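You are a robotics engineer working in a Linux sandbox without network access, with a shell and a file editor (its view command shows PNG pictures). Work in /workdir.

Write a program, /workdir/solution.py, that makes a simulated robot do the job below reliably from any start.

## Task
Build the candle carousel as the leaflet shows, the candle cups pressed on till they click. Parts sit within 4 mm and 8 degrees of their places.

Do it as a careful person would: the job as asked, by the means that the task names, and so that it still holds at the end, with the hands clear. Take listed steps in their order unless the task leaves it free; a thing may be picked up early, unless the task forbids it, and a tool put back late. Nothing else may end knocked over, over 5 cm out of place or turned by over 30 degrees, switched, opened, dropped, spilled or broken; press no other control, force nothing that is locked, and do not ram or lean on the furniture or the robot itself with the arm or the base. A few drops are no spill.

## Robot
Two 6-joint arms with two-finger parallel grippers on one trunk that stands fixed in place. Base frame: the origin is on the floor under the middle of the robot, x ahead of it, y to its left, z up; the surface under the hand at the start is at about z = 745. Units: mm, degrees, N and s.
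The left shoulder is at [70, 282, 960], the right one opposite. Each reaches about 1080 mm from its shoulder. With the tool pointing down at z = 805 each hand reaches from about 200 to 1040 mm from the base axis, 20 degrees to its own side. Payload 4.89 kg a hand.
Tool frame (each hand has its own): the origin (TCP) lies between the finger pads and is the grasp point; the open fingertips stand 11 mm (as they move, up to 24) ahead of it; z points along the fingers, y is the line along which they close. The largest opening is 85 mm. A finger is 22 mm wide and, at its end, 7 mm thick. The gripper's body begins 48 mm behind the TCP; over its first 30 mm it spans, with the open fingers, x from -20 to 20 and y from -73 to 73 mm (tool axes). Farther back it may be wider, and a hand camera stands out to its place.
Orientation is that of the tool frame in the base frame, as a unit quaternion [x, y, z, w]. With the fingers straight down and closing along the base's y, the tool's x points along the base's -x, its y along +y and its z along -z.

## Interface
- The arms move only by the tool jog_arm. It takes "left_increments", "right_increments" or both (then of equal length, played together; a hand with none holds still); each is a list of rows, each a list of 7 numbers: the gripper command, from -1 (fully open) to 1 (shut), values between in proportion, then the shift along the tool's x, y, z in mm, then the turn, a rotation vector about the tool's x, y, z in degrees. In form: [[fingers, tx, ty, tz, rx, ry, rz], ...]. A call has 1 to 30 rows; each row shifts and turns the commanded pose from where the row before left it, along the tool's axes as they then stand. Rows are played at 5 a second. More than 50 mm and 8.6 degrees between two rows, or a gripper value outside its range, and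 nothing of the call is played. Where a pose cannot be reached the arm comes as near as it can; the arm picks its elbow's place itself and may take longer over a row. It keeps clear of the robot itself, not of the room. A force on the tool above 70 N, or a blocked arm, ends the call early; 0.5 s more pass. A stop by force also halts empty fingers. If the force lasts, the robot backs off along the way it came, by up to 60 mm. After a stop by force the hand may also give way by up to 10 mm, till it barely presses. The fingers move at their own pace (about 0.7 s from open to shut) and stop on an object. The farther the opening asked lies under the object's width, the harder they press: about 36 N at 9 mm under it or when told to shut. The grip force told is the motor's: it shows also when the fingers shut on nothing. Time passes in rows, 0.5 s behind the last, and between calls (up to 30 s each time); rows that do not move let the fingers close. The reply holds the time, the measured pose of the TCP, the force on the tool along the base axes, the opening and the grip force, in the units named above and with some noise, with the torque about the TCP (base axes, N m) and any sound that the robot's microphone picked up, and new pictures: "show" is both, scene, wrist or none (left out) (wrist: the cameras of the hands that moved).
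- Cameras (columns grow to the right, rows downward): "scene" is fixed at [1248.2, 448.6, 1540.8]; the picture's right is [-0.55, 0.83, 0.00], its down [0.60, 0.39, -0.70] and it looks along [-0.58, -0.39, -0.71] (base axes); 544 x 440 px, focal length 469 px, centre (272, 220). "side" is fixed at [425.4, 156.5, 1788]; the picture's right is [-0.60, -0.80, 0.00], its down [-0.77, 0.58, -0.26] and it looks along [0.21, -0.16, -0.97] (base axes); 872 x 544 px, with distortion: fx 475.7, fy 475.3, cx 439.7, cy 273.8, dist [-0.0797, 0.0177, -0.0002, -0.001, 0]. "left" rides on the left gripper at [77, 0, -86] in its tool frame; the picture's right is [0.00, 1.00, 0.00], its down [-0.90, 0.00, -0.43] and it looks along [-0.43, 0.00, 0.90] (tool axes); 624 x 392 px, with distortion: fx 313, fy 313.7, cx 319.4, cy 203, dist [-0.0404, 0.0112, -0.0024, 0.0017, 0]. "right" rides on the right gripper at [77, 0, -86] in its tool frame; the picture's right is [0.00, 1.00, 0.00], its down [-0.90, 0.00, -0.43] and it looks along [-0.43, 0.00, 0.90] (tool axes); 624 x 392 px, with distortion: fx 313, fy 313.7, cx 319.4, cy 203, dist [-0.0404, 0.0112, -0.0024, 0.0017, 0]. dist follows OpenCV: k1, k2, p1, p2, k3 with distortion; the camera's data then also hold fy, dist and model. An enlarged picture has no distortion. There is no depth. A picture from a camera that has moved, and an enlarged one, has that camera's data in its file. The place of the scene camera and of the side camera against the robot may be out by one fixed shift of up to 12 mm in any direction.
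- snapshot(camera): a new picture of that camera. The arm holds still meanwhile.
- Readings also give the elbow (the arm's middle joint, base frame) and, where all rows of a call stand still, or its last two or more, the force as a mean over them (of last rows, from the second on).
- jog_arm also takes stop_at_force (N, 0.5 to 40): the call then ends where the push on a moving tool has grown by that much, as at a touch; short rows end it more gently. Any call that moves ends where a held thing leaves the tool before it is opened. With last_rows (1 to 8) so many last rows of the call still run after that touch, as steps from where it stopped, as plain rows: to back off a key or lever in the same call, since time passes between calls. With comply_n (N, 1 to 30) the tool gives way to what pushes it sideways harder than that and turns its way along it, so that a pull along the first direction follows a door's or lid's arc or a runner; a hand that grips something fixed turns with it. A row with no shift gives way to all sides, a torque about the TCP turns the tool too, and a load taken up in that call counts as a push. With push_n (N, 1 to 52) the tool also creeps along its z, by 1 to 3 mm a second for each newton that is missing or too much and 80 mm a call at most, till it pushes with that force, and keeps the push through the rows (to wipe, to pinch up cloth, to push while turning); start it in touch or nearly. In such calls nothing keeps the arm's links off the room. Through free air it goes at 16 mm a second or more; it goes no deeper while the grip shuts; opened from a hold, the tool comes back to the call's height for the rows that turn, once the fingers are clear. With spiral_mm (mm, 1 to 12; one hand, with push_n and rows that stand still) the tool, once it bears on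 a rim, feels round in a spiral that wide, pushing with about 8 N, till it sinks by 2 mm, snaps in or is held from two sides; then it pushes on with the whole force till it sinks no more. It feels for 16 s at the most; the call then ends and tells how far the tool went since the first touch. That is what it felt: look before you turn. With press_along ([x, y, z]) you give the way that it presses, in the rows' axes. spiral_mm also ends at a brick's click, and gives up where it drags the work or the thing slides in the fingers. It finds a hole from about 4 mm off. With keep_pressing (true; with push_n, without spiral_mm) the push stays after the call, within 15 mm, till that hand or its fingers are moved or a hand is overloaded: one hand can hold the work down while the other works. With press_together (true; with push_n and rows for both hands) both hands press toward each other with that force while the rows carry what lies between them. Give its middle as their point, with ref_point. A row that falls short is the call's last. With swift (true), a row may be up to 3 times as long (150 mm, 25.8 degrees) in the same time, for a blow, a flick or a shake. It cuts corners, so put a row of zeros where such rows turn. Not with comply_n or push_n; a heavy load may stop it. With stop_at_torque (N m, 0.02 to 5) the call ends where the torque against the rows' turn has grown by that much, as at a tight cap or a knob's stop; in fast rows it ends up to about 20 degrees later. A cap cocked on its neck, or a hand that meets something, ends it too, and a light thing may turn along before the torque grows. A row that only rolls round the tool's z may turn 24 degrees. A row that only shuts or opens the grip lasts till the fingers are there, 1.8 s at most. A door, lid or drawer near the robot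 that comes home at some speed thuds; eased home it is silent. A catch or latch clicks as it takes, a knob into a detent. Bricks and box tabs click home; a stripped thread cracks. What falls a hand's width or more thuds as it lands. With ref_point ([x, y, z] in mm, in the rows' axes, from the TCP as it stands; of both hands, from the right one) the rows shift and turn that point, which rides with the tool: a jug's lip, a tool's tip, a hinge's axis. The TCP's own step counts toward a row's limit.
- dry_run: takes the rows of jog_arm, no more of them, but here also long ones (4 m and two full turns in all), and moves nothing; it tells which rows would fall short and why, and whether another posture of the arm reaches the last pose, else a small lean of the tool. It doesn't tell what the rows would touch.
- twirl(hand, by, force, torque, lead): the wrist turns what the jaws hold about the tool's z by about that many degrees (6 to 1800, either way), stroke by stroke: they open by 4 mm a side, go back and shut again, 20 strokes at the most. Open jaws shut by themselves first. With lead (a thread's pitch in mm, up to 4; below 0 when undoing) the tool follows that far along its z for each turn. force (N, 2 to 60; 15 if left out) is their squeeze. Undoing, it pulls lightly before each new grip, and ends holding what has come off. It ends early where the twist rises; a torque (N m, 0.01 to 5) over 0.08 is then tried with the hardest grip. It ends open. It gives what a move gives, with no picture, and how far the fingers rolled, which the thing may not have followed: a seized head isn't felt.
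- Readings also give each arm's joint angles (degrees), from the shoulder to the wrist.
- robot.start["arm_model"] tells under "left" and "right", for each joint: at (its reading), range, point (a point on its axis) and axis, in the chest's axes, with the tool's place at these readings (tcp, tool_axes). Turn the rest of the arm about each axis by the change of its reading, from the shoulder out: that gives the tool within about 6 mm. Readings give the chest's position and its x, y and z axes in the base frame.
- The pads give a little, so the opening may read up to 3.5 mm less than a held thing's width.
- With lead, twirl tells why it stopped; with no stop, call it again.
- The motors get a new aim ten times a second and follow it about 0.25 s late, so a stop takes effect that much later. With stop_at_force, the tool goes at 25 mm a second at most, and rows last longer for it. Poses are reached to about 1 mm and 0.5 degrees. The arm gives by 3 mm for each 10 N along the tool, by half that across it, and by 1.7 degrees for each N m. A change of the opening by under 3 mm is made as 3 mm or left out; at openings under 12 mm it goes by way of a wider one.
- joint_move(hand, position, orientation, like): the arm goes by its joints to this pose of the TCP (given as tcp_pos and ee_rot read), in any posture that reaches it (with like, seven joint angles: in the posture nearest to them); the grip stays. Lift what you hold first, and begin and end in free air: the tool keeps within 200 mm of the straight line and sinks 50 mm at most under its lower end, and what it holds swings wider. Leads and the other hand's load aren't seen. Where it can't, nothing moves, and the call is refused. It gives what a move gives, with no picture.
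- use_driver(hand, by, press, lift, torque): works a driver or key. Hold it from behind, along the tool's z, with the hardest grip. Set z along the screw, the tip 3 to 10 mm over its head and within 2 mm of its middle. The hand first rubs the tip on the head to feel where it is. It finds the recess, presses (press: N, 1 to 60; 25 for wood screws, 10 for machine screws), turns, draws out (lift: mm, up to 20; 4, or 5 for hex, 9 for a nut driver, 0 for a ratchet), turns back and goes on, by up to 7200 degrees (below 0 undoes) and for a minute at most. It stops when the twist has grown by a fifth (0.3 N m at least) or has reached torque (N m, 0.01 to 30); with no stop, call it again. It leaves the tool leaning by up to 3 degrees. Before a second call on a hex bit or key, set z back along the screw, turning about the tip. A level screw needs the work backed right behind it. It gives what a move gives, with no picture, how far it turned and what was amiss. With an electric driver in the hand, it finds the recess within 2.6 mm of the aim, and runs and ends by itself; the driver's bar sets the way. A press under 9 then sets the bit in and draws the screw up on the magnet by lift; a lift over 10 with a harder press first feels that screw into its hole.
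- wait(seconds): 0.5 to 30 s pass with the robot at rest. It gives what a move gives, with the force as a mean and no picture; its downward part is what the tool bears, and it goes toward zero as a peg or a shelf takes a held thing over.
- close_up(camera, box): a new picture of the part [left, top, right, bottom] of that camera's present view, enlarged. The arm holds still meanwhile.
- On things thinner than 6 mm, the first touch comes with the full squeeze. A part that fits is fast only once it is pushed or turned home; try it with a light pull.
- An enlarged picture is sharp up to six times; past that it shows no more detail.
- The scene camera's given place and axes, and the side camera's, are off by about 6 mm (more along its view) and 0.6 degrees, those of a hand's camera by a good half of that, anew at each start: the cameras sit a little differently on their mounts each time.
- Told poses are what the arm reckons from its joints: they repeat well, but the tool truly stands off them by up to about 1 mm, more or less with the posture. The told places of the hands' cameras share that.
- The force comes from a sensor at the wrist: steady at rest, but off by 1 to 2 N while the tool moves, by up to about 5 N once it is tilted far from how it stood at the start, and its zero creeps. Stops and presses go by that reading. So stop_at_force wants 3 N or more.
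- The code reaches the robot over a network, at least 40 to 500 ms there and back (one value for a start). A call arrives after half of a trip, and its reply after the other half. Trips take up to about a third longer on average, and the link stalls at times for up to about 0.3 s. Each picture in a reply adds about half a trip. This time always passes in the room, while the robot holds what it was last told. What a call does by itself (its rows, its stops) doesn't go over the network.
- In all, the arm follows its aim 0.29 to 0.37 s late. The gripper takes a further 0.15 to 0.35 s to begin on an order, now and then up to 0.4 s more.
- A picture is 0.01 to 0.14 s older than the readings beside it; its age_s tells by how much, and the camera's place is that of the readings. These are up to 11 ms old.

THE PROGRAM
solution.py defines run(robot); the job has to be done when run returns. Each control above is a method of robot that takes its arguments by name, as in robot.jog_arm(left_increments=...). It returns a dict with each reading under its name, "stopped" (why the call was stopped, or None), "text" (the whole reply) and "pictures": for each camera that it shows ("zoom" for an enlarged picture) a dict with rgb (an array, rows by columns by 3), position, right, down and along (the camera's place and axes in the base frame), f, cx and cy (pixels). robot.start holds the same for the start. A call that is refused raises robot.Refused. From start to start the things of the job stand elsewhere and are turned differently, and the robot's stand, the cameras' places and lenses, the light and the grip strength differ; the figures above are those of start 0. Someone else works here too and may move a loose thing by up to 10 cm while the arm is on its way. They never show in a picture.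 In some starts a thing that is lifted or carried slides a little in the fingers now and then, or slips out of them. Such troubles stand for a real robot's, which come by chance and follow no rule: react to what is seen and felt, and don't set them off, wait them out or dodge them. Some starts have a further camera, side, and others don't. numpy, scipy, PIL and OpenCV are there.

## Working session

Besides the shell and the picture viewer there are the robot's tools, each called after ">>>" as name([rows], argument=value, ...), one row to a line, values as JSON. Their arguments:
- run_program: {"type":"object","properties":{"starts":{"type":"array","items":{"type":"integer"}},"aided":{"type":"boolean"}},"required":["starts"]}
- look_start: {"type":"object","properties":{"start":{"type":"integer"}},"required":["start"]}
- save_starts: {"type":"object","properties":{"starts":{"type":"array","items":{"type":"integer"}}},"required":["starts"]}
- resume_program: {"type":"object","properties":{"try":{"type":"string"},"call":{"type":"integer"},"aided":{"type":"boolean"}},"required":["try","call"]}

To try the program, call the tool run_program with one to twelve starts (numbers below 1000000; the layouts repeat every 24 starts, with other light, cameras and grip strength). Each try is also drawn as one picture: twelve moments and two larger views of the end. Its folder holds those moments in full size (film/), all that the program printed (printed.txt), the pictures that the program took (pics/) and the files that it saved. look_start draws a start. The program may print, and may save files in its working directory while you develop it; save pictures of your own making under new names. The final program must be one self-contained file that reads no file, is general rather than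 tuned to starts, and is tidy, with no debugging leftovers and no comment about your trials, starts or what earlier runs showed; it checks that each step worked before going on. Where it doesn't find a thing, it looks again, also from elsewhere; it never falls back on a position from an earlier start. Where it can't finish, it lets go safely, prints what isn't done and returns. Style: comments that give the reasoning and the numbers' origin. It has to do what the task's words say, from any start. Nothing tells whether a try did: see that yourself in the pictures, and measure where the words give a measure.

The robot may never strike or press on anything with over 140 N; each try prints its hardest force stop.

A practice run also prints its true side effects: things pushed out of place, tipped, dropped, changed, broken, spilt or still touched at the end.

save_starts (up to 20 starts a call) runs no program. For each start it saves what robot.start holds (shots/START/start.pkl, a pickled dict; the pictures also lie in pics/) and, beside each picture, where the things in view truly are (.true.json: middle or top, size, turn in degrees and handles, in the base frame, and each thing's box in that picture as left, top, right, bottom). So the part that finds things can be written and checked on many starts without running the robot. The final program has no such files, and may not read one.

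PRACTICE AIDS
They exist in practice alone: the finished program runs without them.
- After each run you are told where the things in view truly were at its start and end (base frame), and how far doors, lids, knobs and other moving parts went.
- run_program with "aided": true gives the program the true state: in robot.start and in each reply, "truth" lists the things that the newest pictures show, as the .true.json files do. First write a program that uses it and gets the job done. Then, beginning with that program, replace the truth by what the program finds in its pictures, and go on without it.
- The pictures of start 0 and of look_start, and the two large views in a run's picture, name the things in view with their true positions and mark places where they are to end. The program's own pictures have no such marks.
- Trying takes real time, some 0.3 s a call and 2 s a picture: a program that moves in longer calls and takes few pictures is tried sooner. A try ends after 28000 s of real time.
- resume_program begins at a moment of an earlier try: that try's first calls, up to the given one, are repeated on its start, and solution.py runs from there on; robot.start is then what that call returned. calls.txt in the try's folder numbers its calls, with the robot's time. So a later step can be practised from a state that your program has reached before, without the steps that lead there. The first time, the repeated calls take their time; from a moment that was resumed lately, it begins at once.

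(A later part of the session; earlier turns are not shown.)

```bash
cd /workdir && cat src/f_room.py src/g_layout.py
```

```text
# ---------------------------------------------------------------------------------------------
# What is where, and how an arm gets about between it.
# ---------------------------------------------------------------------------------------------

MARGIN = 10.0  # free space round the hand on its travels; it cuts corners a little
TIGHTEST = 1.5  # the least gap on slow moves: places are known to about 1 mm
GROUND_GRACE = 1.5  # A fingertip that brushes the mat upsets nothing, so gaps to the ground count as this much wider.


class Thing:
    """A part or a fixture. A part in the carousel has a parent, and rides with it."""

    def __init__(self, kind, shape, t):
        self.kind, self.shape, self.pose = kind, shape, t
        self.parent = self.seat = None
        self.tries = 0

    @property
    def centre(self):
        return move(self.pose, self.shape.middle)

    def outline(self, margin=0.0):
        """A few points round the thing, for a camera to aim at."""
        points = self.shape.corners[::len(self.shape.corners) // 40 + 1]
        return move(self.pose, points + margin * unit(points - self.shape.middle))

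    def touches(self, other):
        return self.shape.nearest(move(inv(self.pose) @ other.pose, other.shape.points)[None], 2)[0] < 2

    def rides_on(self, other):
        return self.parent is not None and (self.parent is other or self.parent.rides_on(other))


class Room:
    def __init__(self, arms, mat):
        self.arms = arms
        self.parts = []  # the base and the parts that are known, but for one in a hand
        # Until they have been looked at, the leaflet may be anywhere behind the mat, and the 140 mm spindle anywhere.
        self.leaflet = box("white", (160, 600), (-500, 500), (-10, 330), 100).placed(mat)
        self.clutter = 160.0
        self.lay_out(mat)

    def lay_out(self, mat):
        self.mat = mat
        self.fixtures = [Thing("fixture", shape, mat @ t) for shape, t in FIXTURES]
        self.ground = (MAT + TABLE).placed(mat)
        self.walls = WALLS.placed(mat)

    def things(self, *but):
        return [thing for thing in self.fixtures + self.parts if thing not in but]

    def blockers(self, *but):
        return [(thing.shape, thing.pose) for thing in self.things(*but)]

    def set_pose(self, thing, t):
        change = t @ inv(thing.pose)
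        for other in self.parts:
            if other is thing or other.rides_on(thing):
                other.pose = change @ other.pose

    def floor(self, points):
        """The height of the mat or the table under each point."""
        local = move(inv(self.mat), points)
        on_mat = np.all(np.abs(local[..., :2]) <= MAT.high[:2], -1)
        return self.mat[2, 3] - MAT_THICKNESS * ~on_mat

    def within_reach(self, arm, tools):
        """Quick test of many tool poses: the arm gets there without its links touching walls or table."""
        q, balls = arm.kin.solve(tools)
        good = arm.kin.usable(q)
        for shape in (self.walls, self.ground, self.leaflet):
            good[good] = shape.nearest(balls[good], 2 * BALL) > BALL + MARGIN
        return good

    def above_clutter(self, tools, opening, held=None):
        """Whether hand and load pass over any loose part, even one that has been moved since it was seen."""
        points = gripper(round(opening)).corners
        if held:
            points = np.vstack([points, move(held[1], held[0].shape.corners)])
        return (points @ tools[:, 2, :3].T + tools[:, 2, 3]).min(0) >= self.mat[2, 3] + self.clutter

    def gaps(self, arm, tools, opening, held=None, things=None, touching=()):
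        """The free space round arm, hand and load at each tool pose, up to 15 mm; -99 if out of reach.

        things: what to keep clear of, if not all. The load may touch the ground and those in `touching`.
        """
        cap = 15.0
        gaps = np.full(len(tools), -99.0)
        good = self.within_reach(arm, tools)
        if not good.any():
            return gaps
        tools = tools[good]
        hand = gripper(round(opening))
        outline = move_each(tools, np.vstack([hand.points[::3], hand.corners]))
        balls = arm.kin.solve(tools)[1]
        found = [self.ground.nearest(outline, cap) + GROUND_GRACE]
        found += [shape.nearest(outline, cap) for shape in (self.walls, self.leaflet)]
        if held:
            found.append(self.leaflet.nearest(move_each(tools @ held[1], held[0].shape.corners), cap) + MARGIN / 2)
        for other in self.arms:
            if other is not arm:
                theirs = np.vstack([other.kin.solve(other.at[None])[1][0], move(other.at, hand.corners)])
                mine = np.concatenate([balls, move_each(tools, hand.corners)], 1)
                found.append(norm(mine[:, :, None] - theirs).min((1, 2)) - 2 * BALL - MARGIN)
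        back = np.linalg.inv(tools)
        for thing in self.things() if things is None else things:
            size, centre = thing.shape.radius + cap, thing.centre
            if norm(balls - centre).min() < size + BALL:
                found.append(thing.shape.nearest(move(inv(thing.pose), balls), cap + BALL) - BALL)
            bodies = [(hand, back)]
            if held and thing not in touching:
                bodies.append((held[0].shape, inv(held[1]) @ back))
            for body, frames in bodies:
                near = body.nearest(move_each(frames, centre[None]), size) < size
                if near.any():
                    found.append(np.full(len(tools), cap))
                    found[-1][near] = body.nearest(move_each(frames[near] @ thing.pose, thing.shape.points), cap)
        gaps[good] = np.min(found, 0)
        return gaps

    def shaft(self, arm, tool, way, opening, things, held=None, touching=()):
        """The straight move from a tool pose into free air, and the tightest gap on it (-99 if there is none)."""
        moves = np.r_[0, 3, 6, np.arange(10, 220, 10)][:, None] * way
        tools = np.array([shift(m) @ tool for m in moves])
        high = self.above_clutter(tools, opening, held)
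        tightest = np.inf
        for first, last in ((0, 4), (4, 11), (11, 17), (17, len(moves))):
            for k, gap in enumerate(self.gaps(arm, tools[first:last], opening, held, things, touching), first):
                tightest = min(tightest, gap)
                if tightest < TIGHTEST:
                    return moves[k], -99.0
                if high[k] and gap >= MARGIN and self.gaps(arm, tools[k:k + 1], opening, held, touching)[0] >= MARGIN:
                    return moves[k], tightest
        return moves[-1], -99.0

    def route(self, arm, goal, opening):
        """Rows that take the tool through free air to the goal, as low as may be; None if there is no way."""
        def via(t, height, pull):
            inward = unit((arm.kin.shoulder - t[:3, 3]) * [1, 1, 0])
            return shift((height - t[2, 3]) * Z + pull * inward) @ t

        start = arm.aim
        ends = self.gaps(arm, np.array([start, goal]), opening, arm.held)
        if ends[1] < 0:
            return None
        top = max(start[2, 3], goal[2, 3])
        ways = [[]] + [[via(start, top + lift, pull), via(goal, top + lift, pull)]
                       for lift, pull in ((0, 0), (30, 0), (70, 0), (30, 60), (120, 0), (70, 60), (120, 70),
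                                          (180, 60), (70, 200), (180, 200), (260, 200))]
        for way in ways:
            stops = [start, *way, goal]
            legs = [(a, arm.kin.glide(a, b)) for a, b in zip(stops, stops[1:]) if norm(offset(a, b)) > 1e-3]
            if not legs:
                return [goal]
            path = np.array([t for _, leg in legs for t in leg])
            free = self.within_reach(arm, path) & self.above_clutter(path, opening, arm.held)
            gaps = self.gaps(arm, path, opening, arm.held) if free[len(path) // 2:-1].all() else np.full(len(path), -99.0)
            # From a tight start the first leg need only get no tighter.
            easing = np.cumprod(gaps < MARGIN - 1).astype(bool) & (gaps >= ends[0] - 1)
            rising = np.cumprod(~free).astype(bool) & (norm(path[:, :2, 3] - start[:2, 3]) < 30)
            if np.all((free | rising | ~free[-1]) & ((gaps >= min(MARGIN - 1, ends[1] - 1)) | easing)) and gaps[-1] >= 0:
                return [t for a, leg in legs for t in thinned(a, leg)]
        return None

    def outlooks(self, arm, points, turns, count, opening, but=(), distances=(150, 190, 240, 300, 380)):
        """Up to `count` tool poses from which the hand camera sees these points well, from different sides.

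        turns: the tool's orientations to choose from, the favourite first.
        but: the things that the points belong to.
        """
        centre = (points.min(0) + points.max(0)) / 2
        lens, camera = arm.lens, CAMERA @ arm.mount
        rays = unit(corners(np.linspace(-0.6, 0.6, 5), np.linspace(-0.45, 0.45, 5), [1]))
        spots = move(camera, np.concatenate([d * rays for d in distances]))
        tools = np.array([pose(r[:3, :3], centre - r[:3, :3] @ spot) for r in turns for spot in spots])
        merit = -np.repeat(np.minimum(np.arange(len(turns)), 1) * 0.5, len(spots))
        good = self.above_clutter(tools, opening, arm.held) & self.within_reach(arm, tools)
        tools, merit = tools[good], merit[good]
        if not len(tools):
            return []
        local = move_each(np.linalg.inv(tools), points).reshape(-1, 3)
        q = move(inv(camera), local)
        seen = np.all(np.abs(q[:, :2]) < q[:, 2:] * np.array(lens["rgb"].shape[1::-1]) * 0.46 / lens["f"], 1)
        for shape, t in [(fingers(round(opening)), np.eye(4))] + ([(arm.held[0].shape, arm.held[1])] if arm.held else []):
            seen[seen] = ~shape.hides(move(inv(t), local[seen]), move(inv(t), camera[:3, 3]), 2)
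        eyes = (tools @ camera)[:, :3, 3]
        seen = seen.reshape(len(tools), -1)
        merit += 2 * seen.mean(1) - norm(eyes - centre) / 400
        merit[seen.mean(1) < 0.4] = -np.inf
        chosen, checked = [], set()
        for _ in range(60):
            apart = np.min([np.full(len(eyes), 35.0)] + [angle_between(eyes - centre, eyes[k] - centre) for k in chosen], 0)
            total = np.where(apart > 10, merit + apart / 35, -np.inf)
            k = int(total.argmax())
            if len(chosen) == count or total[k] == -np.inf:
                break
            if k in checked:
                chosen.append(k)
                continue
            checked.add(k)
            if self.gaps(arm, tools[k:k + 1], opening, arm.held)[0] < MARGIN:
                merit[k] = -np.inf
            else:
                merit[k] -= 2 * np.mean(seen[k] & hidden(points, eyes[k], self.blockers(*but)))
        return [tools[k] for k in chosen]


# ---------------------------------------------------------------------------------------------
# Finding the mat and the leaflet, and how a hand camera truly sits.
# ---------------------------------------------------------------------------------------------

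def whole_view(picture):
    """A view from a camera's whole picture, with the lens distortion taken out."""
    if picture.get("dist") is None:
        return View(picture)
    lens, plain = (np.array([[picture["f"], 0, picture["cx"]], [0, fy, picture["cy"]], [0, 0, 1]])
                   for fy in (picture.get("fy", picture["f"]), picture["f"]))
    return View({**picture, "rgb": cv2.undistort(picture["rgb"], lens, np.array(picture["dist"]), None, plain)})


def find_mat(views):
    """The mat's pose to about 10 mm, or None: a teal oblong with the base near its middle, in a plan of the room."""
    cell, height = 8.0, TABLE_HEIGHT + MAT_THICKNESS
    plan = np.array(corners(np.arange(-300, 1600, cell), np.arange(-1300, 1300, cell), [height]))
    teal = np.zeros(len(plan), bool)
    for view in views:
        light, red, blue = sample(tones(cv2.blur(view.rgb, (3, 3))), view.project(plan)).T
        teal |= view.sees(plan) & (red < -0.12) & (np.abs(blue) < -0.45 * red) & (light < 5.05)
    plan = plan.reshape(len(np.unique(plan[:, 0])), -1, 3)
    steps = np.arange(-62, 63) * cell
    best, found = 0.25 * np.prod(2 * MAT.high[:2] / cell), None
    for yaw in np.arange(-90, 90, 1.5):
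        local = move(turn(Z, -yaw), corners(steps, steps, [0]))
        outside = np.max(np.abs(local[:, :2]) - MAT.high[:2], 1)
        wanted = np.where((outside < 0) & (norm(local - BASE_ON_MAT[:3, 3]) > BASE.high[0]), 1.0, -1.0) * (outside < 40)
        score = cv2.filter2D(teal.reshape(plan.shape[:2]).astype(np.float32), -1, wanted.reshape(len(steps), -1),
                             borderType=cv2.BORDER_CONSTANT)
        if score.max() > best:
            best, found = score.max(), shift(plan.reshape(-1, 3)[score.argmax()]) @ turn(Z, yaw)
    return found


def fit_mount(base, doubt, views):
    """How a hand camera sits on its mount, and where the base is, from views of the base.

    The base stands still while the hand turns about it, so only the true mount agrees with all views.
    doubt: how many mm the base's given height may be out.
    """
    guess, prior, mount = base, belief((15, 15, doubt), (0.1, 0.1, 5)), np.eye(4)
    for view in views:
        view.camera = view.told
    for reach in (18, 14, 10, 7, 5, 5, 3, 3, 2, 2, 1.2, 1.2, 0.7, 0.7, 0.5):
        info, pull = np.zeros((12, 12)), np.zeros(12)
        info[:6, :6], info[6:, 6:] = prior, belief(4, 0.5)
        pull[:6], pull[6:] = prior @ offset(guess, base), info[6:, 6:] @ offset(np.eye(4), mount)
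        for view in views:
            pivot, rot = base[:3, 3], view.camera[:3, :3]
            h, g = edge_terms(*visible_edges(BASE, base, view), base, view, reach, pivot)
            # Moving the camera looks the same as moving the base the other way.
            effect = np.block([[rot, -skew(pivot - view.eye) @ rot], [np.zeros((3, 3)), rot]])
            rows = np.hstack([np.eye(6), -effect])
            info, pull = info + rows.T @ h @ rows, pull + rows.T @ g
        step = np.linalg.solve(info, pull)
        base = nudged(base, step[:6], base[:3, 3])
        mount = mount @ nudged(np.eye(4), step[6:], np.zeros(3))
        for view in views:
            view.camera = view.told @ mount
    return mount, base


def stereo_points(a, b):
    """Where the features that two views share lie in space."""
    sift = cv2.SIFT_create(contrastThreshold=0.02)
    (spots_a, looks_a), (spots_b, looks_b) = (sift.detectAndCompute(cv2.cvtColor(v.rgb, cv2.COLOR_RGB2GRAY), None)
                                              for v in (a, b))
    if min(len(spots_a), len(spots_b)) < 2:
        return np.zeros((0, 3))
    pairs = np.array([(spots_a[m.queryIdx].pt, spots_b[m.trainIdx].pt)
                      for m, second in cv2.BFMatcher().knnMatch(looks_a, looks_b, k=2)
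                      if m.distance < 0.8 * second.distance]).reshape(-1, 2, 2)
    u, v = a.rays(pairs[:, 0]), b.rays(pairs[:, 1])
    square = np.cross(u, v)
    depth = np.sum(np.cross(b.eye - a.eye, v) * square, 1) / np.maximum(norm(square) ** 2, 1e-9)
    meet = np.abs(unit(square) @ (b.eye - a.eye)) < 1.5
    return (a.eye + depth[:, None] * u)[meet & (depth > 0)]


def find_leaflet(views, mat):
    """The room that the leaflet and its easel take up, or None. Its print gives points on its plane."""
    points = move(inv(mat), np.vstack([np.zeros((0, 3))] + [stereo_points(*two) for two in itertools.combinations(views, 2)]))
    points = points[np.all((points > [140, -450, 15]) & (points < [550, 450, 300]), 1)]
    if len(points) < 60:
        return None
    a, b, c = points[np.random.default_rng(0).integers(len(points), size=(3, 200))]
    normals = unit(np.cross(b - a, c - a))
    flat = (np.abs(normals @ points.T - np.sum(normals * a, 1, keepdims=True)) < 3) & (np.abs(normals[:, 2:] - 0.5) < 0.3)
    points = points[flat[flat.sum(1).argmax()]]
    if len(points) < 50:
        return None
    middle = points.mean(0)
    normal = np.linalg.svd(points - middle, full_matrices=False)[2][2]
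    side = unit(np.cross(Z, normal))
    up = np.cross(normal, side) * np.sign(np.cross(normal, side)[2])
    foot = middle - up * (middle[2] + MAT_THICKNESS) / up[2]
    # The sheet is 420 mm wide and reaches 305 mm up the slope; the print ends 10 mm short of its sides.
    first, last = np.percentile((points - foot) @ side, [0.5, 99.5])
    ends = (min(last + 10 - 420, first - 10), max(first - 10 + 420, last + 10))
    section = [0 * Z, 305 * up, 200 * unit(up * [1, 1, 0])]
    return hull("white", [foot + end * side + p for end in ends for p in section], 50).placed(mat)
```

```bash
cd /workdir && cat src/h_find.py src/i_plan.py
```

```text
# ---------------------------------------------------------------------------------------------
# Finding loose parts: colour proposes, edges decide.
# ---------------------------------------------------------------------------------------------

# Each paint's tones less the mat's, and their spread over light and shade, as measured on the parts.
# Taking off the mat's tones takes off the camera's brightness and colour cast.
PAINTS = {"teal": ((0, 0, 0), (0.35, 0.04, 0.04)),
          "white": ((0.58, 0.295, 0.012), (0.28, 0.03, 0.032)),
          "beige": ((0.55, 0.34, -0.075), (0.4, 0.035, 0.03)),
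          "brass": ((-0.05, 0.43, -0.65), (0.6, 0.2, 0.19)),
          "brown": ((-0.05, 0.5, -0.125), (0.3, 0.055, 0.06)),
          "wood": ((-0.05, 0.44, -0.22), (0.45, 0.075, 0.05)),
          "green": ((-0.32, -0.085, -0.205), (0.25, 0.05, 0.04)),
          "red": ((-0.4, 1.1, 0), (0.4, 0.24, 0.06))}  # Steel mirrors the mat and has no colour to go by.
TELLING_PAINT = {"cup": "brass", "spindle": "brass", "turntable": "white", "tree": "green", "candle": "red",
                 "hub": "brown", "vane": "beige", "finial": "brass"}

# The ways in which each part comes to rest. A vane looks nearly the same upside down, which is told apart
# from close by; it lies on its blade, leans on something, or stands on the end of its block.
ON_END = turn(Y, -90)
RESTS = {kind: [turn(Y, tilt) for tilt in tilts] for kind, tilts in
         {"cup": (0, 30, -30, 97, -97, 180), "spindle": (0, 92.7), "turntable": (0,), "tree": (0, 95, -95),
          "candle": (0, 90, -90), "hub": (0,), "finial": (0, 92, -92)}.items()}
RESTS["vane"] = [turn(Y, 8) @ turn(X, -27), turn(X, 33), turn(Y, -11) @ turn(X, 90), ON_END]


def mat_tint(views, mat, blockers):
    """The mat's tones in the pictures of one camera."""
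    points = move(mat, MAT.skin[MAT.skin[:, 5] > 0.9, :3])
    return np.median(np.vstack([sample(tones(view.rgb), view.project(points[view.sees(points, blockers)]))
                                for view in views]), 0)


class Evidence:
    """For one view: how much more each pixel looks like a paint than like what is known to be there."""

    def __init__(self, view, room, known):
        self.view, self.maps = view, {}
        self.tones = tones(cv2.pyrDown(view.rgb)) - view.tint.astype(np.float32)
        rows, columns = (np.arange(0, n, 2) for n in self.tones.shape[:2])
        uv = 2.0 * np.stack(np.meshgrid(columns, rows), -1).reshape(-1, 2) + 1
        floor = view.at_height(uv, room.mat[2, 3] - MAT_THICKNESS)

        def mask(inside):
            """Enlarged to the size of the tones, and grown a little, as no outline is exact."""
            grown = cv2.dilate(inside.reshape(len(rows), -1).astype(np.uint8), np.ones((3, 3)))
            return np.kron(grown, np.ones((2, 2), np.float32))[:len(self.tones), :self.tones.shape[1]]

        local = move(inv(room.mat), floor)
        on_mat = hidden(floor, view.eye, [(MAT, room.mat)])
        beyond = np.any((local < TABLE.low) | (local > TABLE.high), 1, where=[True, True, False]) | (view.rays(uv)[:, 2] > 0)
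        self.counts = 1 - mask(hidden(floor, view.eye, [*view.blockers, (room.leaflet, np.eye(4))]))
        self.backdrop = np.maximum.reduce([self.likeness("teal") * mask(on_mat), self.likeness("white") * mask(~on_mat),
                                           0.3 + 0.4 * mask(beyond)])
        for shape, t in known:
            covered = hidden(floor, view.eye, [(shape, t)])
            if covered.any():
                own = self.likeness(*set(shape.paint))
                self.backdrop = np.maximum(self.backdrop, own * mask(covered))

    def likeness(self, *paints):
        """From 0 to 1, how much each pixel looks like one of these paints."""
        misses = [np.square((self.tones - mean) / spread) @ np.ones(3, np.float32)
                  for mean, spread in np.float32([PAINTS[paint] for paint in paints if paint in PAINTS])]
        return 1 / (1 + (np.min(misses, 0) / 6) ** 2)

    def at(self, paints, points):
        """The evidence at these points, from -1 to 1, and 1 where the view can tell at all."""
        if paints not in self.maps:
            self.maps[paints] = cv2.merge([(self.likeness(*paints) - self.backdrop) * self.counts, self.counts])
        return sample(self.maps[paints], self.view.project(points) / 2)


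FLIP = shift(15 * Z) @ turn(X, 180)


def right_side_up(t, views, blockers):
    """A vane's pose, or the one that has it upside down if close views agree better with that."""
    shape = SHAPES["vane"]
    views = [view for view in views if view.scale(t[:3, 3]) > 3]
    if not views:
        return t
    poses = [fit(shape, guess, views, belief(1, 2), 1.2, blockers) for guess in (t, t @ FLIP)]
    return max(poses, key=lambda t: support(shape, t, views, blockers, 0.25) + 0.01 * t[2, 2])


class Sighting:
    """A part at a pose, with the share of its edges and of its colour that the views confirm."""

    def __init__(self, kind, t, edges, colour):
        self.kind, self.pose, self.edges, self.colour = kind, t, edges, colour
        self.centre = move(t, SHAPES[kind].middle)
        self.score = edges + 0.5 * colour

    def __bool__(self):
        return bool(self.edges > 0.45 and self.score > 0.65)


def overlap(shape, t, other, other_pose, slack):
    """Whether half of one shape lies inside the other, or within `slack` mm of it."""
    if norm(move(t, shape.middle) - move(other_pose, other.middle)) > shape.radius + other.radius:
        return False
    return any(np.mean(a.distance(move(frame, b.skin[:, :3])) < slack) > 0.5
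               for a, b, frame in ((shape, other, inv(t) @ other_pose), (other, shape, inv(other_pose) @ t)))


@functools.lru_cache(None)
def coloured_skin(shape):
    """Some 130 of a shape's skin points that have a colour, and its paints."""
    skin = shape.skin[np.isin(shape.paint, list(PAINTS))]
    return np.random.default_rng(0).permutation(skin)[:130], tuple(sorted(set(shape.paint)))


class Finder:
    """Looks through some views for parts; the things in `but` are not taken as known."""

    def __init__(self, room, views, but=()):
        self.room, self.views, self.known = room, views, room.blockers(*but)
        self.evidence = functools.lru_cache(None)(lambda view: Evidence(view, room, self.known))
        self.random = np.random.default_rng(1)

    def best_views(self, point):
        near = point + np.array(corners((-12, 12), (-12, 12), (-6, 6)))
        merits = [view.sees(near).mean() ** 2 * view.scale(point) for view in self.views]
        return [self.views[k] for k in np.argsort(merits)[::-1][:4] if merits[k] > 0]

    def colour(self, shape, poses, views):
        """For each pose: the evidence for the shape's paints, summed over its picture, and its mean."""
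        skin, paints = coloured_skin(shape)
        points = move_each(poses, skin[:, :3]).astype(np.float32)
        total = np.zeros((len(poses), 2))
        for view in views:
            toward = np.einsum("ij,ijk->ik", unit(view.eye - points[:, 0]), poses[:, :3, :3])
            total += (np.maximum(toward @ skin[:, 3:].T, 0)[:, None] @ self.evidence(view).at(paints, points))[:, 0]
        return total[:, 0], total[:, 0] / np.maximum(total[:, 1], 3)

    def judge(self, kind, t, views=None):
        shape = SHAPES[kind]
        views = self.best_views(move(t, shape.middle)) if views is None else views
        return Sighting(kind, t, support(shape, t, views, self.known), self.colour(shape, t[None], views)[1][0])

    def seeds(self, paint, low, high):
        """Places where the views agree on a paint, the clearest first, in a box of the mat's frame."""
        xs, ys = np.arange(low[0], high[0], 3.0), np.arange(low[1], high[1], 3.0)
        # Parts on the table, on the mat, on a stand or the base, on the turntable and on the hub.
        heights = [z for z in (-2, 7, 16, 26, 58, 152) if low[2] <= z <= high[2]]
        points = move(self.room.mat, np.stack(np.meshgrid(xs, ys, heights, indexing="ij"), -1))
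        total = sum(self.evidence(view).at((paint,), points) for view in self.views)
        # Another part's paint in front of the place gives -0.3, and is not to count against it.
        layers = (total[..., 0] + 0.3 * total[..., 1]) / np.maximum(total[..., 1], 1.6) * (points[..., 2] > self.room.floor(points))
        layers = cv2.GaussianBlur(layers.astype(np.float32), (0, 0), 1.2).reshape(layers.shape)
        strength, points = layers.ravel(), points.reshape(-1, 3)
        order = np.flatnonzero(strength > 0.36)
        order = order[np.argsort(-strength[order])]
        while len(order):
            yield points[order[0]]
            order = order[norm((points[order] - points[order[0]]) * [1, 1, 0.3]) > 14]

    def guess(self, kind, rest, seed, views):
        """The pose near one way of resting that covers the most colour round a seed, by trial and selection."""
        shape, random = SHAPES[kind], self.random
        own = shape.skin[shape.paint == TELLING_PAINT[kind], :3]
        # Round parts are listed lying both ways, so half a turn covers them.
        count, span, firm = (700, 2 * np.pi, 0.04) if kind == "vane" else (250, np.pi, 0.2)
        poses = np.tile(rest, (count, 1, 1))
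        poses[:, :3, :3] = Rotation.from_euler("z", random.uniform(0, span, (count, 1))).as_matrix() @ rest[:3, :3]
        poses[:, :3, 3] = seed - np.einsum("ijk,ik->ij", poses[:, :3, :3], own[random.integers(len(own), size=count)])
        for size in shape.radius / 40 * np.array([5, 4, 3, 0, 0, 0, 0]) + [1.5, 1.2, 1, 1.5, 1, 0.7, 0]:
            feet = move_each(poses, shape.corners[::len(shape.corners) // 60 + 1])
            gap = (feet[..., 2] - self.room.floor(feet)).min(1)
            poses[:, 2, 3] -= np.minimum(gap, 0)
            askew = angle_between(poses[:, 2, :3], rest[2, :3])
            merit = self.colour(shape, poses, views)[0]
            merit -= np.abs(merit) * (firm * (askew / 25) ** 2 + 0.002 * np.clip(gap, 0, 20))
            poses = poses[np.tile(np.argsort(-merit)[:6], 25)]
            steps = random.normal(size=(len(poses), 6)) * size * np.r_[1, 1, 0.7, np.array([1, 1, 1.5]) / max(shape.radius, 25)]
            steps[:6] = 0
            middles = move_each(poses, shape.middle[None])[:, 0]
            poses[:, :3, :3] = Rotation.from_rotvec(steps[:, 3:]).as_matrix() @ poses[:, :3, :3]
            poses[:, :3, 3] = middles + steps[:, :3] - poses[:, :3, :3] @ shape.middle
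        return poses[0]

    def refine(self, kind, t, views, reach=3.0):
        """A pose fitted to the edges. The pegs of a disc are tried all round first."""
        shape = SHAPES[kind]
        if kind == "spindle" and reach > 2:  # Its colour gives only the place of its collar.
            collar = move(t, COLLAR_TOP * Z)
            turns = [turn(Z, a) @ RESTS[kind][1] for a in np.arange(0, 360, 2.5)] if t[2, 2] < 0.7 else [np.eye(4)]
            t = max((shift(collar) @ r @ shift(-COLLAR_TOP * Z) for r in turns), key=lambda t: support(shape, t, views[:2], slack=2))
        t = fit(shape, t, views, belief(3, 8), reach, self.known)
        if kind in PEG_PERIOD:
            turns = [t @ turn(Z, a) for a in np.arange(0, PEG_PERIOD[kind], 3)]
            t = max(turns, key=lambda t: support(shape, t, views, self.known, 1.0))
            t = fit(shape, t, views, belief(2, 3), 1.5, self.known)
        if kind == "vane" and reach > 2:
            t = right_side_up(t, views, self.known)
        return self.judge(kind, t, views)

    def explain(self, kinds, seed):
        """Sightings of these kinds at a seed."""
        views = self.best_views(seed)
        guesses = [(kind, self.guess(kind, rest, seed, views)) for kind in kinds for rest in RESTS[kind]]
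        covers = [self.colour(SHAPES[kind], t[None], views)[1][0] for kind, t in guesses]
        return [self.refine(kind, t, views) for (kind, t), cover in zip(guesses, covers) if cover > max(0.2, 0.6 * max(covers))]

    def find(self, wanted, low, high):
        """The best sightings in a box of the mat's frame; `wanted` tells how many of each kind at most."""
        seen = []
        for paint in sorted({TELLING_PAINT[kind] for kind in wanted}):
            # Cup and finial are both brass, so either is tried against the other.
            kinds = [kind for kind in KIT if TELLING_PAINT[kind] == paint and (kind in wanted or kind != "spindle")]
            fresh = (seed for seed in self.seeds(paint, low, high) if not any(
                s.edges > 0.6 and SHAPES[s.kind].distance(move(inv(s.pose), seed[None]))[0] < 9 for s in seen))
            for seed in itertools.islice(fresh, 4 + 3 * sum(wanted.get(kind, 0) for kind in kinds)):
                seen += filter(None, self.explain(kinds, seed))
        chosen = []
        for s in sorted(seen, key=lambda s: -s.score):
            taken = [(*other, 1) for other in self.known] + [(SHAPES[c.kind], c.pose, 5) for c in chosen]
            if (sum(c.kind == s.kind for c in chosen) < wanted.get(s.kind, 0)
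                    and not any(overlap(SHAPES[s.kind], s.pose, *other) for other in taken)):
                chosen.append(s)
        return chosen


# ---------------------------------------------------------------------------------------------
# Choosing a grasp that serves both to take a part and to put it somewhere.
# ---------------------------------------------------------------------------------------------

# The turns about its z axis that leave a part as it was; round parts are tried every 15 degrees.
SPINS = {kind: np.arange(0, 360, {**PEG_PERIOD, "vane": 360}.get(kind, 15)) for kind in KIT}
# The widest stretch of a round part that the pads can get at: its diameter, and from and to which height.
BANDS = {"cup": (21, 7.5, 21), "spindle": (5, 30, 137), "turntable": (18, 6, 23), "tree": (21.8, 12, 20),
         "candle": (13.8, 1, 46), "hub": (19.8, 6, 23.5), "finial": (18, 0.7, 11)}


class Grasp:
    """hold: the part's pose in the tool's frame. Grasps of a family differ only in where the pads lie."""

    def __init__(self, hold, width, opening, cost=0.0, family=0):
        self.hold, self.width, self.opening, self.cost, self.family = hold, width, opening, cost, family
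        self.pitch = angle_between(hold[:3, 2], -Z)


def grip_sites(kind):
    """Rows (frame with y along the line of closing, width, the points that pads can bear on, pitches)."""
    if kind == "vane":  # The sides of the block; or its top and bottom, if it lies on its side.
        return [(shift(7.5 * Z) @ turn(X, roll) @ turn(Z, side), width,
                 np.array(corners(np.arange(-7, 7.1), [0], np.arange(-half, half + 0.1))), range(-180, 180, 15))
                for roll, width, half in ((0, 11.1, 7), (90, 15, 5)) for side in (0, 180)]
    width, low, high = BANDS[kind]
    line = np.array(corners([0], [0], np.arange(low, high + 0.1)))
    steepest = 45 if kind in PEG_PERIOD else 90
    return [(np.eye(4), width, line, range(-steepest, steepest + 1, 15))]


def pad_places(points, width, patch, rot):
    """A few ways to lay the pads on a patch at one pitch, as (shift in the tool's frame, cost).

    The cost falls as the pads cover more. Besides the best way, there are those that
    give up some of it to keep the fingertips back from whatever the part lies on.
    """
    tip, patch, points = fingertip(width), move(rot, patch), move(rot, points)
    shifts = np.array(corners(np.arange(-10 - patch[:, 0].max(), 10 - patch[:, 0].min()), [0],
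                              tip - np.arange(patch[:, 2].min() + 2, patch[:, 2].max() + 12)))
    shifts = shifts[::len(shifts) // 1500 + 1]
    x, _, z = (patch + shifts[:, None]).transpose(2, 0, 1)
    covered = np.clip(np.minimum.reduce([11 - np.abs(x), tip - 0.5 - z, z - tip + 38]) / 3, 0, 1)
    size = covered.sum(1) ** (0.5 if len(patch) > 120 else 1)
    costs = 24 / np.clip(size, 1, 22) + 0.04 * np.abs(np.sum(covered * x, 1) / (covered.sum(1) + 1e-6))
    # Nothing that stands out beyond the patch may lie under a pad, and nothing may reach the palm.
    proud = points[np.abs(np.abs(points[:, 1]) - width / 2 - 8.5) < 8]
    x, _, z = (proud + shifts[:, None]).transpose(2, 0, 1)
    costs[np.any((np.abs(x) < 12) & (z < tip + 1), 1) | (size < 4.5)] = np.inf
    x, _, z = (points[::5] + shifts[:, None]).transpose(2, 0, 1)
    costs[np.any((np.abs(x) < 26) & (z < -40), 1)] = np.inf
    ahead = [side for side in move(rot, [X, -X, Z, -Z]) if side[2] > 0.1]
    chosen = {int(np.argmin(costs - weight * shifts @ side)) for side in ahead for weight in (0.01, 0.12, 0.25, 0.45, 1)}
    return [(shifts[k], costs[k]) for k in sorted(chosen) if np.isfinite(costs[k])]


@functools.lru_cache(None)
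def grasps(kind):
    """All grasps of a kind of part. At no pitch the fingers come straight down on it."""
    shape, found, family = SHAPES[kind], [], 0
    for frame, width, patch, pitches in grip_sites(kind):
        for pitch, spin in itertools.product(pitches, range(0, PEG_PERIOD.get(kind, 15), 15)):
            family += 1
            rot, own = turn(Y, 180 + pitch), turn(Z, spin) @ inv(frame)
            steep = 0.4 * min(abs(pitch) / 45, 1.5) ** 2
            for at, cost in pad_places(move(own, shape.points), width, patch, rot):
                hold = shift(at) @ rot @ own
                for opening in (round(width + 13), round(width + 7)):
                    if gripper(opening).distance(move(hold, shape.points)).min() > 1:
                        found.append(Grasp(hold, width, opening, cost + steep, family))
    return found


def crowding(gaps):
    """The cost of working with so little room."""
    return np.where(gaps < TIGHTEST, np.inf, np.maximum(5.5 - gaps, 0) ** 2 / 10)


class Stance:
    """A tool pose with a part at a target, and the straight moves from there into free air, loaded and open."""

    def __init__(self, grasp, target, tool, lift, retreat):
        self.grasp, self.target, self.tool, self.lift, self.retreat = grasp, target, tool, lift, retreat


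class Stances:
    """For each grasp, the tool poses that have a part at any of some targets, and their costs.

    Costs start from what is quick to tell and only rise, so the slow tests are run on the cheapest alone.
    """

    def __init__(self, room, arm, part, options, targets, penalties=0.0, wanted=True):
        self.room, self.arm, self.part, self.options = room, arm, part, options
        self.spins = len(SPINS[part.kind])
        self.poses = np.array([t @ turn(Z, a) for t in targets for a in SPINS[part.kind]])
        self.tools = self.poses @ np.array([inv(g.hold) for g in options])[:, None]
        good = (self.tools[..., 2, 2] < 0.05) & np.reshape(wanted, (-1, 1))
        good[good] = room.within_reach(arm, self.tools[good])
        self.gaps = np.full(good.shape, -99.0)
        for opening in {g.opening for g in options}:
            some = good & [[g.opening == opening] for g in options]
            self.gaps[some] = room.ground.nearest(move_each(self.tools[some], gripper(opening).corners), 6) + GROUND_GRACE
        self.gaps = np.minimum(self.gaps, [[(g.opening - g.width) / 2] for g in options])
        # An upright tool, a bent elbow and a wrist near its middle leave the most room for corrections.
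        q = arm.kin.solve(self.tools[good])[0]
        self.costs = np.full(good.shape, np.inf)
        self.costs[good] = (0.3 * (angle_between(self.tools[good][:, :3, 2], -Z) / 45) ** 2 + np.maximum(35 - q[:, 2], 0) / 20
                            + 0.3 * np.abs(q[:, 5]) / 180 + np.maximum(np.abs(q[:, 5]) - 160, 0) / 10
                            + np.maximum(np.abs(q[:, 4] - 90) - 50, 0) / 20)
        self.costs += np.repeat(np.broadcast_to(penalties, len(targets)), self.spins)
        self.totals = self.costs + crowding(self.gaps)
        self.tested, self.found = np.zeros(good.shape, bool), {}

    def settle(self, g):
        """The cheapest stance with one grasp if it has passed all tests; else runs the next test and gives None."""
        room, arm, part, grasp = self.room, self.arm, self.part, self.options[g]
        k = int(self.totals[g].argmin())
        if (g, k) in self.found:
            return self.found[g, k]
        others = room.things(part)
        if not self.tested[g, k]:
            some = [i for i in np.argsort(self.totals[g]) if np.isfinite(self.totals[g, i]) and not self.tested[g, i]][:10]
            self.tested[g, some] = True
            gap = room.gaps(arm, self.tools[g, some], grasp.opening, things=others)
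        else:
            some, tool, there = k, self.tools[g, k], Thing(part.kind, part.shape, self.poses[k])
            lift, gap = room.shaft(arm, tool, Z, grasp.width, others, (part, grasp.hold), [t for t in others if there.touches(t)])
            retreat, open_gap = None, -99.0
            # Open fingers leave in the plane of their pads: as steeply as that allows, or else backward.
            for way in (unit(Z - tool[2, 1] * tool[:3, 1]), -tool[:3, 2]):
                if gap >= TIGHTEST > open_gap:
                    retreat, open_gap = room.shaft(arm, tool, way, grasp.opening, others + [there])
            gap = min(gap, open_gap)
            self.found[g, k] = Stance(grasp, k // self.spins, tool, lift, retreat)
        self.gaps[g, some] = np.minimum(self.gaps[g, some], gap)
        self.totals[g] = self.costs[g] + crowding(self.gaps[g])
        return None


def cheapest(ends, limit=np.inf):
    """The cost and the stances of the best grasp for all these ends of a move, or None if it is over the limit."""
    options = ends[0].options
    own, families = np.array([g.cost for g in options]), np.array([g.family for g in options])
    weary = np.zeros(len(options))
    for _ in range(700):
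        totals = own + sum(end.totals.min(1) for end in ends)
        g = int(np.argmin(np.where(totals < limit, totals + weary, np.inf)))
        if not totals[g] < limit:
            break
        stances = list(itertools.takewhile(bool, (end.settle(g) for end in ends)))
        if len(stances) == len(ends):
            return totals[g], stances
        # A grasp that holds up is tested to the end. Like grasps fail alike, so other families get a turn first.
        weary[families == families[g]] += 0.03
        weary[g] = max(weary[g] - 0.15, -0.5)
    return None


def plan_move(room, part, options, targets, penalties, handicaps):
    """(arm, stance for taking, stance for putting) to get a part to one of the targets, or None."""
    t = part.pose
    if part.kind not in (*PEG_PERIOD, "vane"):
        t = t @ turn(Z, heading(t[2, :3]))  # One of the spins then has the fingers close level.
    best, limit = None, np.inf
    for arm, handicap in sorted(handicaps.items(), key=lambda item: item[1]):
        takes = Stances(room, arm, part, options, [t])
        puts = Stances(room, arm, part, options, targets, penalties, np.isfinite(takes.totals).any(1))
        result = cheapest([takes, puts], limit - handicap)
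        if result:
            best, limit = (arm, *result[1]), result[0] + handicap
    return best


def lay_bys(room, part, rest, base):
    """Poses in which to put a part down on free spots of the mat for a new grasp, and their costs."""
    grid = move(room.mat, corners(np.arange(-120, 81, 20), np.arange(-380, 381, 20), [0]))
    taken = np.vstack([move(thing.pose, thing.shape.points[::7]) for thing in room.things(part)])
    free = np.array([norm(taken[:, :2] - spot[:2]).min() for spot in grid])
    away = norm(grid - base.pose[:3, 3])
    costs = np.maximum(75 - free, 0) / 20 + np.abs(away - 200) / 100
    costs[(free < norm(move(rest, part.shape.corners - part.shape.middle)[:, :2]).max() + 8) | (away < 150)] = np.inf
    yaws = np.arange(0, 360, 30) if part.kind in (*PEG_PERIOD, "vane") or rest[2, 2] < 0.9 else [0]
    lying = shift(-move(rest, part.shape.middle) * [1, 1, 0] - move(rest, part.shape.corners)[:, 2].min() * Z) @ rest
    poses, penalties = [], []
    while np.isfinite(costs).any() and len(poses) < 8 * len(yaws):
        spot, cost = grid[costs.argmin()], costs.min()
        costs[norm(grid - spot) < 70] = np.inf
        for yaw in yaws:
            poses.append(shift(spot) @ turn(Z, yaw) @ lying)
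            # The next grasp comes from the part's top (or its bottom, if that is up), which had best lean toward the robot.
            top = poses[-1][:3, 2] * (1 if rest[2, 2] > -0.5 else -1)
            penalties.append(cost + 2 * (1 + np.dot(top[:2], unit(spot[:2]))))
    return poses, penalties
```

```bash
cd /workdir && cat src/j_bench.py
```

```text
# ---------------------------------------------------------------------------------------------
# Looking round the bench, and keeping the room's model true to it.
# ---------------------------------------------------------------------------------------------

# In the leaflet's order: what each kind goes on, its seats there, and how far it slides to get home.
SEATS = {"cup": ("base", [shift(ring(PIN_CIRCLE, a, BASE_TOP)) for a in (0, 120, 240)], 6),
         "spindle": ("base", [shift(BASE_TOP * Z)], BUSH_TOP - BASE_TOP),
         "turntable": ("spindle", [shift(COLLAR_TOP * Z) @ turn(Z, 60)], 140 - COLLAR_TOP),
         "tree": ("turntable", [shift(ring(PEG_CIRCLE, a, 6)) for a in (0, 120, 240)], 9),
         "candle": ("cup", [shift(9 * Z)], 12),
         "hub": ("spindle", [shift(122 * Z) @ turn(Z, 30)], 18),
         "vane": ("hub", [turn(Z, a) @ shift([TAB_CIRCLE, 0, 6]) for a in range(0, 360, 60)], 12),
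         "finial": ("hub", [shift(24 * Z)], 8)}
WORKTOP = np.array([(-195, -530, -5), (260, 500, 160)])  # where parts can lie within reach, in the mat's frame


class Impasse(Exception):
    """The job cannot be finished."""


def seat_pose(kind, parent, seat):
    return parent.pose @ SEATS[kind][1][seat]


def first_sight(robot, arms):
    """The mat's pose from the first pictures; failing that, from new ones with the hands higher and tipped outward."""
    pictures = robot.start["pictures"]
    for _ in range(3):
        views = {name: whole_view(picture) for name, picture in pictures.items()}
        mat = find_mat(list(views.values()))
        if mat is not None:
            return fit(MAT + BASE.placed(BASE_ON_MAT), mat, [views[arm.name] for arm in arms],
                       belief((10, 10, 1), (0.1, 0.1, 1.5)), 15)
        for arm in arms:
            arm.go(shift(40 * Z) @ arm.aim @ turn(Y, -8))
        pictures = {name: robot.snapshot(camera=name)["pictures"][name] for name in pictures}
    raise Impasse("the mat with the kit is nowhere to be seen")


class Bench:
    """Only one arm is out over the mat at a time; the other one waits, drawn back."""

    def __init__(self, robot):
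        self.arms = [Arm(robot, name) for name in ("left", "right")]
        self.room = Room(self.arms, first_sight(robot, self.arms))
        self.base = Thing("base", BASE, self.room.mat @ BASE_ON_MAT)
        self.room.parts.append(self.base)
        self.ready, self.active = [], None  # the arms whose cameras are calibrated, and the one that is out
        self.random = np.random.default_rng(2)

    # Getting about

    def travel(self, arm, goal, opening=None):
        """Takes the tool through free air to the goal. Tells whether there was a way."""
        arm.withdraw()
        path = self.room.route(arm, goal, max(opening or 0, arm.opening))
        if path and not arm.jog(path, opening):
            raise Setback(f"the {arm.name} arm was stopped on its way", arm.at[:3, 3])
        return bool(path)

    def enter(self, arm, tool, way, height, opening=None):
        """Goes to free air along `way` from a tool pose, and from there in to that height over it."""
        self.use(arm)
        if not self.travel(arm, shift(way) @ tool, opening):
            raise Setback(f"the {arm.name} arm finds no way")
        arm.way_out = arm.aim
        if norm(way) > height and not arm.creep(shift(height * unit(way)) @ tool):
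            raise Setback("something is in the hand's way", tool[:3, 3])

    def park(self, arm):
        toward = heading(self.room.mat[:3, 3] - arm.kin.shoulder)
        for reach, part, height in itertools.product((370, 430, 500), (0.3, 0.6, 1), (1080, 1020)):
            place = arm.kin.shoulder * [1, 1, 0] + ring(reach, part * toward, height)
            if self.travel(arm, shift(place) @ leaning(0, 0, part * toward), 0):
                return

    def use(self, arm):
        if self.active not in (None, arm):
            self.park(self.active)
        self.active = arm

    def arm_for(self, point, loyalty=80.0):
        """The nearer arm; the one that is out stays at work unless it is that much farther off."""
        if self.active and self.active.held:
            return self.active
        return min(self.ready, key=lambda arm: norm(point - arm.kin.shoulder) - loyalty * (arm is self.active))

    def views_of(self, arm, points, count, but=(), turns=None, **options):
        """Pictures of these points from different sides."""
        self.use(arm)
        arm.withdraw()
        toward = heading(points.mean(0) - arm.kin.shoulder)
        turns = turns or [leaning(toward, tilt, toward) for tilt in (10, 0, 30)]
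        tools = self.room.outlooks(arm, points, turns, count, arm.opening, but, **options)
        tools.sort(key=lambda tool: norm(tool[:3, 3] - arm.aim[:3, 3]))
        return [arm.look(points) for tool in tools if self.travel(arm, tool)]

    # Getting started

    def feel(self, arm, base):
        """The base's pose with its height as a fingertip finds it, and how sure that height is.

        Pictures alone leave a doubt of about 1 mm between the base's height and the camera's.
        """
        toward = heading(base[:3, 3] - arm.kin.shoulder)
        tool = shift(base[:3, 3] + ring(-40, toward, BASE_TOP + fingertip(0))) @ leaning(0, 0, toward)
        way, gap = self.room.shaft(arm, shift(15 * Z) @ tool, Z, 0, self.room.things())
        if gap >= TIGHTEST:
            self.enter(arm, tool, way + 15 * Z, 5, 0)
            if not arm.creep(shift(-5 * Z) @ tool, 3, 1) and abs(arm.at[2, 3] - tool[2, 3]) < 3:
                return shift((arm.at[2, 3] - tool[2, 3]) * Z) @ base, 0.1
        return base, 3

    def calibrate(self, arm):
        """Learns how a hand's camera sits, with the hand turned and tipped every way over the base."""
        toward, views = heading(self.base.centre - arm.kin.shoulder), []
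        for tilt, roll in ((30, 0), (10, 90), (15, 170), (0, 0), (10, -90), (30, -110)):
            views += self.views_of(arm, self.base.outline(9), 1, [self.base], [leaning(toward, tilt, toward - roll)])
        if len(views) < 3:
            return
        mount, base = fit_mount(self.base.pose, 3, views)
        if support(BASE, base, views) < 0.55:
            self.find_base(views)
            return
        mount, base = fit_mount(*self.feel(arm, base), views)
        if not self.ready:
            self.base.pose = base
            self.room.lay_out(shift((base[2, 3] - self.room.mat[2, 3]) * Z) @ self.room.mat)
        arm.mount, arm.tint = mount, mat_tint(views, self.room.mat, self.room.blockers())
        if norm(self.base.pose[:3, 3] - base[:3, 3]) < 3:  # Any more than that, and the base has been moved.
            arm.bias = self.base.pose[:3, 3] - base[:3, 3]
        else:
            self.base.pose = base
        self.ready.append(arm)

    def get_bearings(self):
        for arm in self.arms:
            self.park(arm)
        for arm in self.arms * 2:
            if arm not in self.ready and norm(self.base.centre - arm.kin.shoulder) < 1060:
                self.calibrate(arm)
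        if not self.ready:
            raise Impasse("no hand camera gets a clear view of the base")
        mat = self.room.mat
        behind = move(mat, corners(np.linspace(180, 400, 3), np.linspace(-300, 300, 5), (0, 220)))
        for arm in self.ready[::-1]:
            turns = [leaning(heading(behind.mean(0) - arm.kin.shoulder), tilt, heading(mat[:3, 0])) for tilt in (30, 15)]
            leaflet = find_leaflet(self.views_of(arm, behind, 3, turns=turns, distances=(450, 550)), mat)
            if leaflet:
                self.room.leaflet = leaflet
                break
        views = self.sweep()
        whole = join([MAT] + [shape.placed(t) for shape, t in FIXTURES])
        self.room.lay_out(fit(whole, mat, views, belief((5, 5, 0.02), (0.01, 0.01, 1)), 8, [(BASE, self.base.pose)]))
        # The spindle has too little colour to be found by it, so its holder is the first place to look.
        self.room.parts.append(Thing("spindle", SHAPES["spindle"], self.room.mat @ FIXTURES[-1][1]))
        self.review(views, *WORKTOP, self.room.parts[-1])
        if not self.missing().get("spindle"):
            self.room.clutter = SHAPES["candle"].high[2] + 6

    # Loose parts

    def loose(self, kind=None):
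        return [p for p in self.room.parts if p is not self.base and not p.parent and kind in (None, p.kind)]

    def missing(self):
        """How many of each kind are unaccounted for."""
        known = [p.kind for p in self.room.parts] + [arm.held[0].kind for arm in self.arms if arm.held]
        return {kind: n - known.count(kind) for kind, n in KIT.items() if n > known.count(kind)}

    def sweep(self, jitter=0.0):
        """Pictures of the whole worktop, two of each of twelve overlapping tiles."""
        mat, views = self.room.mat, []
        tile = np.array(corners(np.linspace(-85, 85, 4), np.linspace(-140, 140, 4), (0, 30)))
        tiles = [move(mat, tile + [x, y, 0] + jitter * self.random.uniform(-1, 1, 3) * [1, 1, 0])
                 for y in (-390, -140, 110, 360) for x in (-130, 10, 150)]
        for arm in sorted(self.ready, key=lambda arm: arm is not self.active):
            for points in tiles:
                if self.arm_for(points.mean(0), 0) is arm:
                    toward = heading(points.mean(0) - arm.kin.shoulder)
                    turns = [leaning(toward, tilt, heading(mat[:3, 0])) for tilt in (0, 15, 30)]
                    views += self.views_of(arm, points, 2, turns=turns, distances=(300, 380))
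        return views

    def review(self, views, low, high, doubted=None):
        """Brings the loose parts up to date with the views, and looks for missing ones in a box of the mat's frame.

        A part is struck off if its colour has gone; the doubted one is unless its edges are confirmed too.
        """
        loose = self.loose()
        finder = Finder(self.room, views, loose)
        for part in loose:
            best = finder.best_views(part.centre)
            clear = [view for view in best if view.sees(part.outline(), finder.known).mean() > 0.8]
            if len(clear) >= 2 or part is doubted:
                seen = finder.refine(part.kind, part.pose, best)
                if seen:
                    part.pose = seen.pose
                elif part is doubted or finder.judge(part.kind, part.pose, clear).colour < 0.15:
                    self.room.parts.remove(part)
        if self.missing():
            found = Finder(self.room, views).find(self.missing(), low, high)
            self.room.parts += [Thing(seen.kind, SHAPES[seen.kind], seen.pose) for seen in found]
        for part in self.loose():
            self.adopt(part)

    def scan(self, point, radius, doubted=None):
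        """Looks over the worktop round a point."""
        local = move(inv(self.room.mat), point)
        low, high = np.clip([local - radius * (X + Y), local + radius * (X + Y)], *WORKTOP)
        points = move(self.room.mat, corners(*np.linspace(low, high, 3).T[:2], (0, np.clip(local[2], 20, 150))))
        views = self.views_of(self.arm_for(point), points, 3)
        self.review(views, [*low[:2], WORKTOP[0, 2]], [*high[:2], WORKTOP[1, 2]], doubted)

    def search(self, kind):
        """Looks for a missing part all over the worktop, and then closely wherever its colour shows."""
        views = self.sweep(40)
        self.review(views, *WORKTOP)
        for seed in list(itertools.islice(Finder(self.room, views).seeds(TELLING_PAINT[kind], *WORKTOP), 5)):
            if kind in self.missing():
                self.scan(seed, 45)

    # The carousel

    def free_seats(self, kind):
        on, seats, _ = SEATS[kind]
        return [(parent, seat) for parent in self.room.parts for seat in range(len(seats))
                if parent.kind == on and (parent.parent or parent is self.base)
                and not any((p.kind, p.parent, p.seat) == (kind, parent, seat) for p in self.room.parts)]

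    def mount(self, part, parent, seat):
        """Enters a part as being in its seat. Only a disc keeps the turn that it was seen to have."""
        part.parent, part.seat = parent, seat
        if part.kind not in PEG_PERIOD:
            self.room.set_pose(part, seat_pose(part.kind, parent, seat))

    @staticmethod
    def sits(kind, t, seat):
        """Whether a part at this pose is home, well within the 4 mm and 8 degrees asked for."""
        miss = inv(seat) @ t
        askew = np.degrees(norm(rotvec(miss))) if kind == "vane" else angle_between(miss[:3, 2], Z)
        return abs(miss[2, 3]) < 2.2 and norm(miss[:2, 3]) < 3.5 and askew < 6.5

    def adopt(self, part):
        """A loose part that is seen in a free seat belongs to the carousel."""
        for parent, seat in self.free_seats(part.kind):
            if self.sits(part.kind, part.pose, seat_pose(part.kind, parent, seat)):
                self.mount(part, parent, seat)

    def follow(self, thing, views, reach=3.0):
        """Measures anew where a piece of the carousel is: the base slides, the spindle leans and the discs spin."""
        fixed = [p for p in self.room.parts if p.parent is thing and "spindle" not in (p.kind, thing.kind)]
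        shape = join([thing.shape] + [p.shape.placed(inv(thing.pose) @ p.pose) for p in fixed])
        blockers = self.room.blockers(thing, *fixed)
        guess, prior = thing.pose, belief((3, 3, 0.02), (0.01, 0.01, 3))
        if thing.parent:
            guess, prior = seat_pose(thing.kind, thing.parent, thing.seat), belief((2, 2, 0.4), (1, 1, 3))
            guess = guess @ turn(Z, heading((inv(guess) @ thing.pose)[:3, 0]))
        t = fit(shape, guess, views, prior, reach, blockers, np.zeros(3), thing.pose)
        if thing.kind in PEG_PERIOD or reach > 3:
            half = 180 if fixed else PEG_PERIOD.get(thing.kind, 120) // 2
            spin = max(range(-half, half, 3), key=lambda a: support(shape, t @ turn(Z, a), views[:2], blockers, 1.2) - abs(a) / 5000)
            t = fit(shape, guess @ turn(Z, spin), views, prior, 2, blockers, np.zeros(3), t @ turn(Z, spin))
        if support(shape, t, views, blockers) < 0.45:
            return False
        self.room.set_pose(thing, t)
        return True

    def find_base(self, views):
        """Finds the base by its colour after it has been moved, by up to 100 mm or a little more."""
        steps = np.arange(-126, 127, 6)
        poses = np.array([shift(move(self.room.mat, [x, y, 0]) - self.room.mat[:3, 3]) for x in steps for y in steps]) @ self.base.pose
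        finder = Finder(self.room, views, [p for p in self.room.parts if p is self.base or p.parent])
        before = self.base.pose
        self.room.set_pose(self.base, poses[finder.colour(BASE, poses, views)[0].argmax()])
        if not self.follow(self.base, views, 8):
            self.room.set_pose(self.base, before)

    def verify(self, part):
        """Looks closely at a part that ought to be in its seat. If it is not, it counts as loose or as missing."""
        parent, arm = part.parent, self.arm_for(part.centre)
        points = part.outline(12) if parent is self.base else np.vstack([part.outline(), parent.outline()])
        views = self.views_of(arm, points, 2, [part, parent])
        for last in (False, True):
            self.follow(parent, views)
            if part.kind in ("spindle", *PEG_PERIOD):
                self.follow(part, views)
            seen = Finder(self.room, views, [part]).refine(part.kind, part.pose, views, 2)
            if seen.edges > 0.4 and self.sits(part.kind, seen.pose, seat_pose(part.kind, parent, part.seat)):
                return True
            if not last:
                views += self.views_of(arm, part.outline(15), 3, [part])
        self.room.parts = [p for p in self.room.parts if not p.rides_on(part)]
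        part.parent = part.seat = None
        self.scan(part.centre, 60, part)
        return part.parent is not None

    def inspect(self):
        """Goes over the whole carousel, from the base up. Tells whether all its parts are still in their seats."""
        built = [p for p in self.room.parts if p.parent]
        points = np.vstack([p.outline() for p in [self.base, *built]])
        views = self.views_of(self.arm_for(self.base.centre), points, 4, [self.base, *built])
        if not self.follow(self.base, views):
            self.find_base(views)
        sound = True
        for part in sorted(built, key=lambda p: list(SEATS).index(p.kind)):
            if part.kind == "cup" or part not in self.room.parts:  # A cup that has clicked stays on.
                continue
            if part.kind in ("spindle", *PEG_PERIOD):
                self.follow(part, views)
            seen = Finder(self.room, views, [part]).refine(part.kind, part.pose, views, 2)
            if seen.edges < 0.4 or not self.sits(part.kind, seen.pose, seat_pose(part.kind, part.parent, part.seat)):
                sound &= self.verify(part)
        return sound
```

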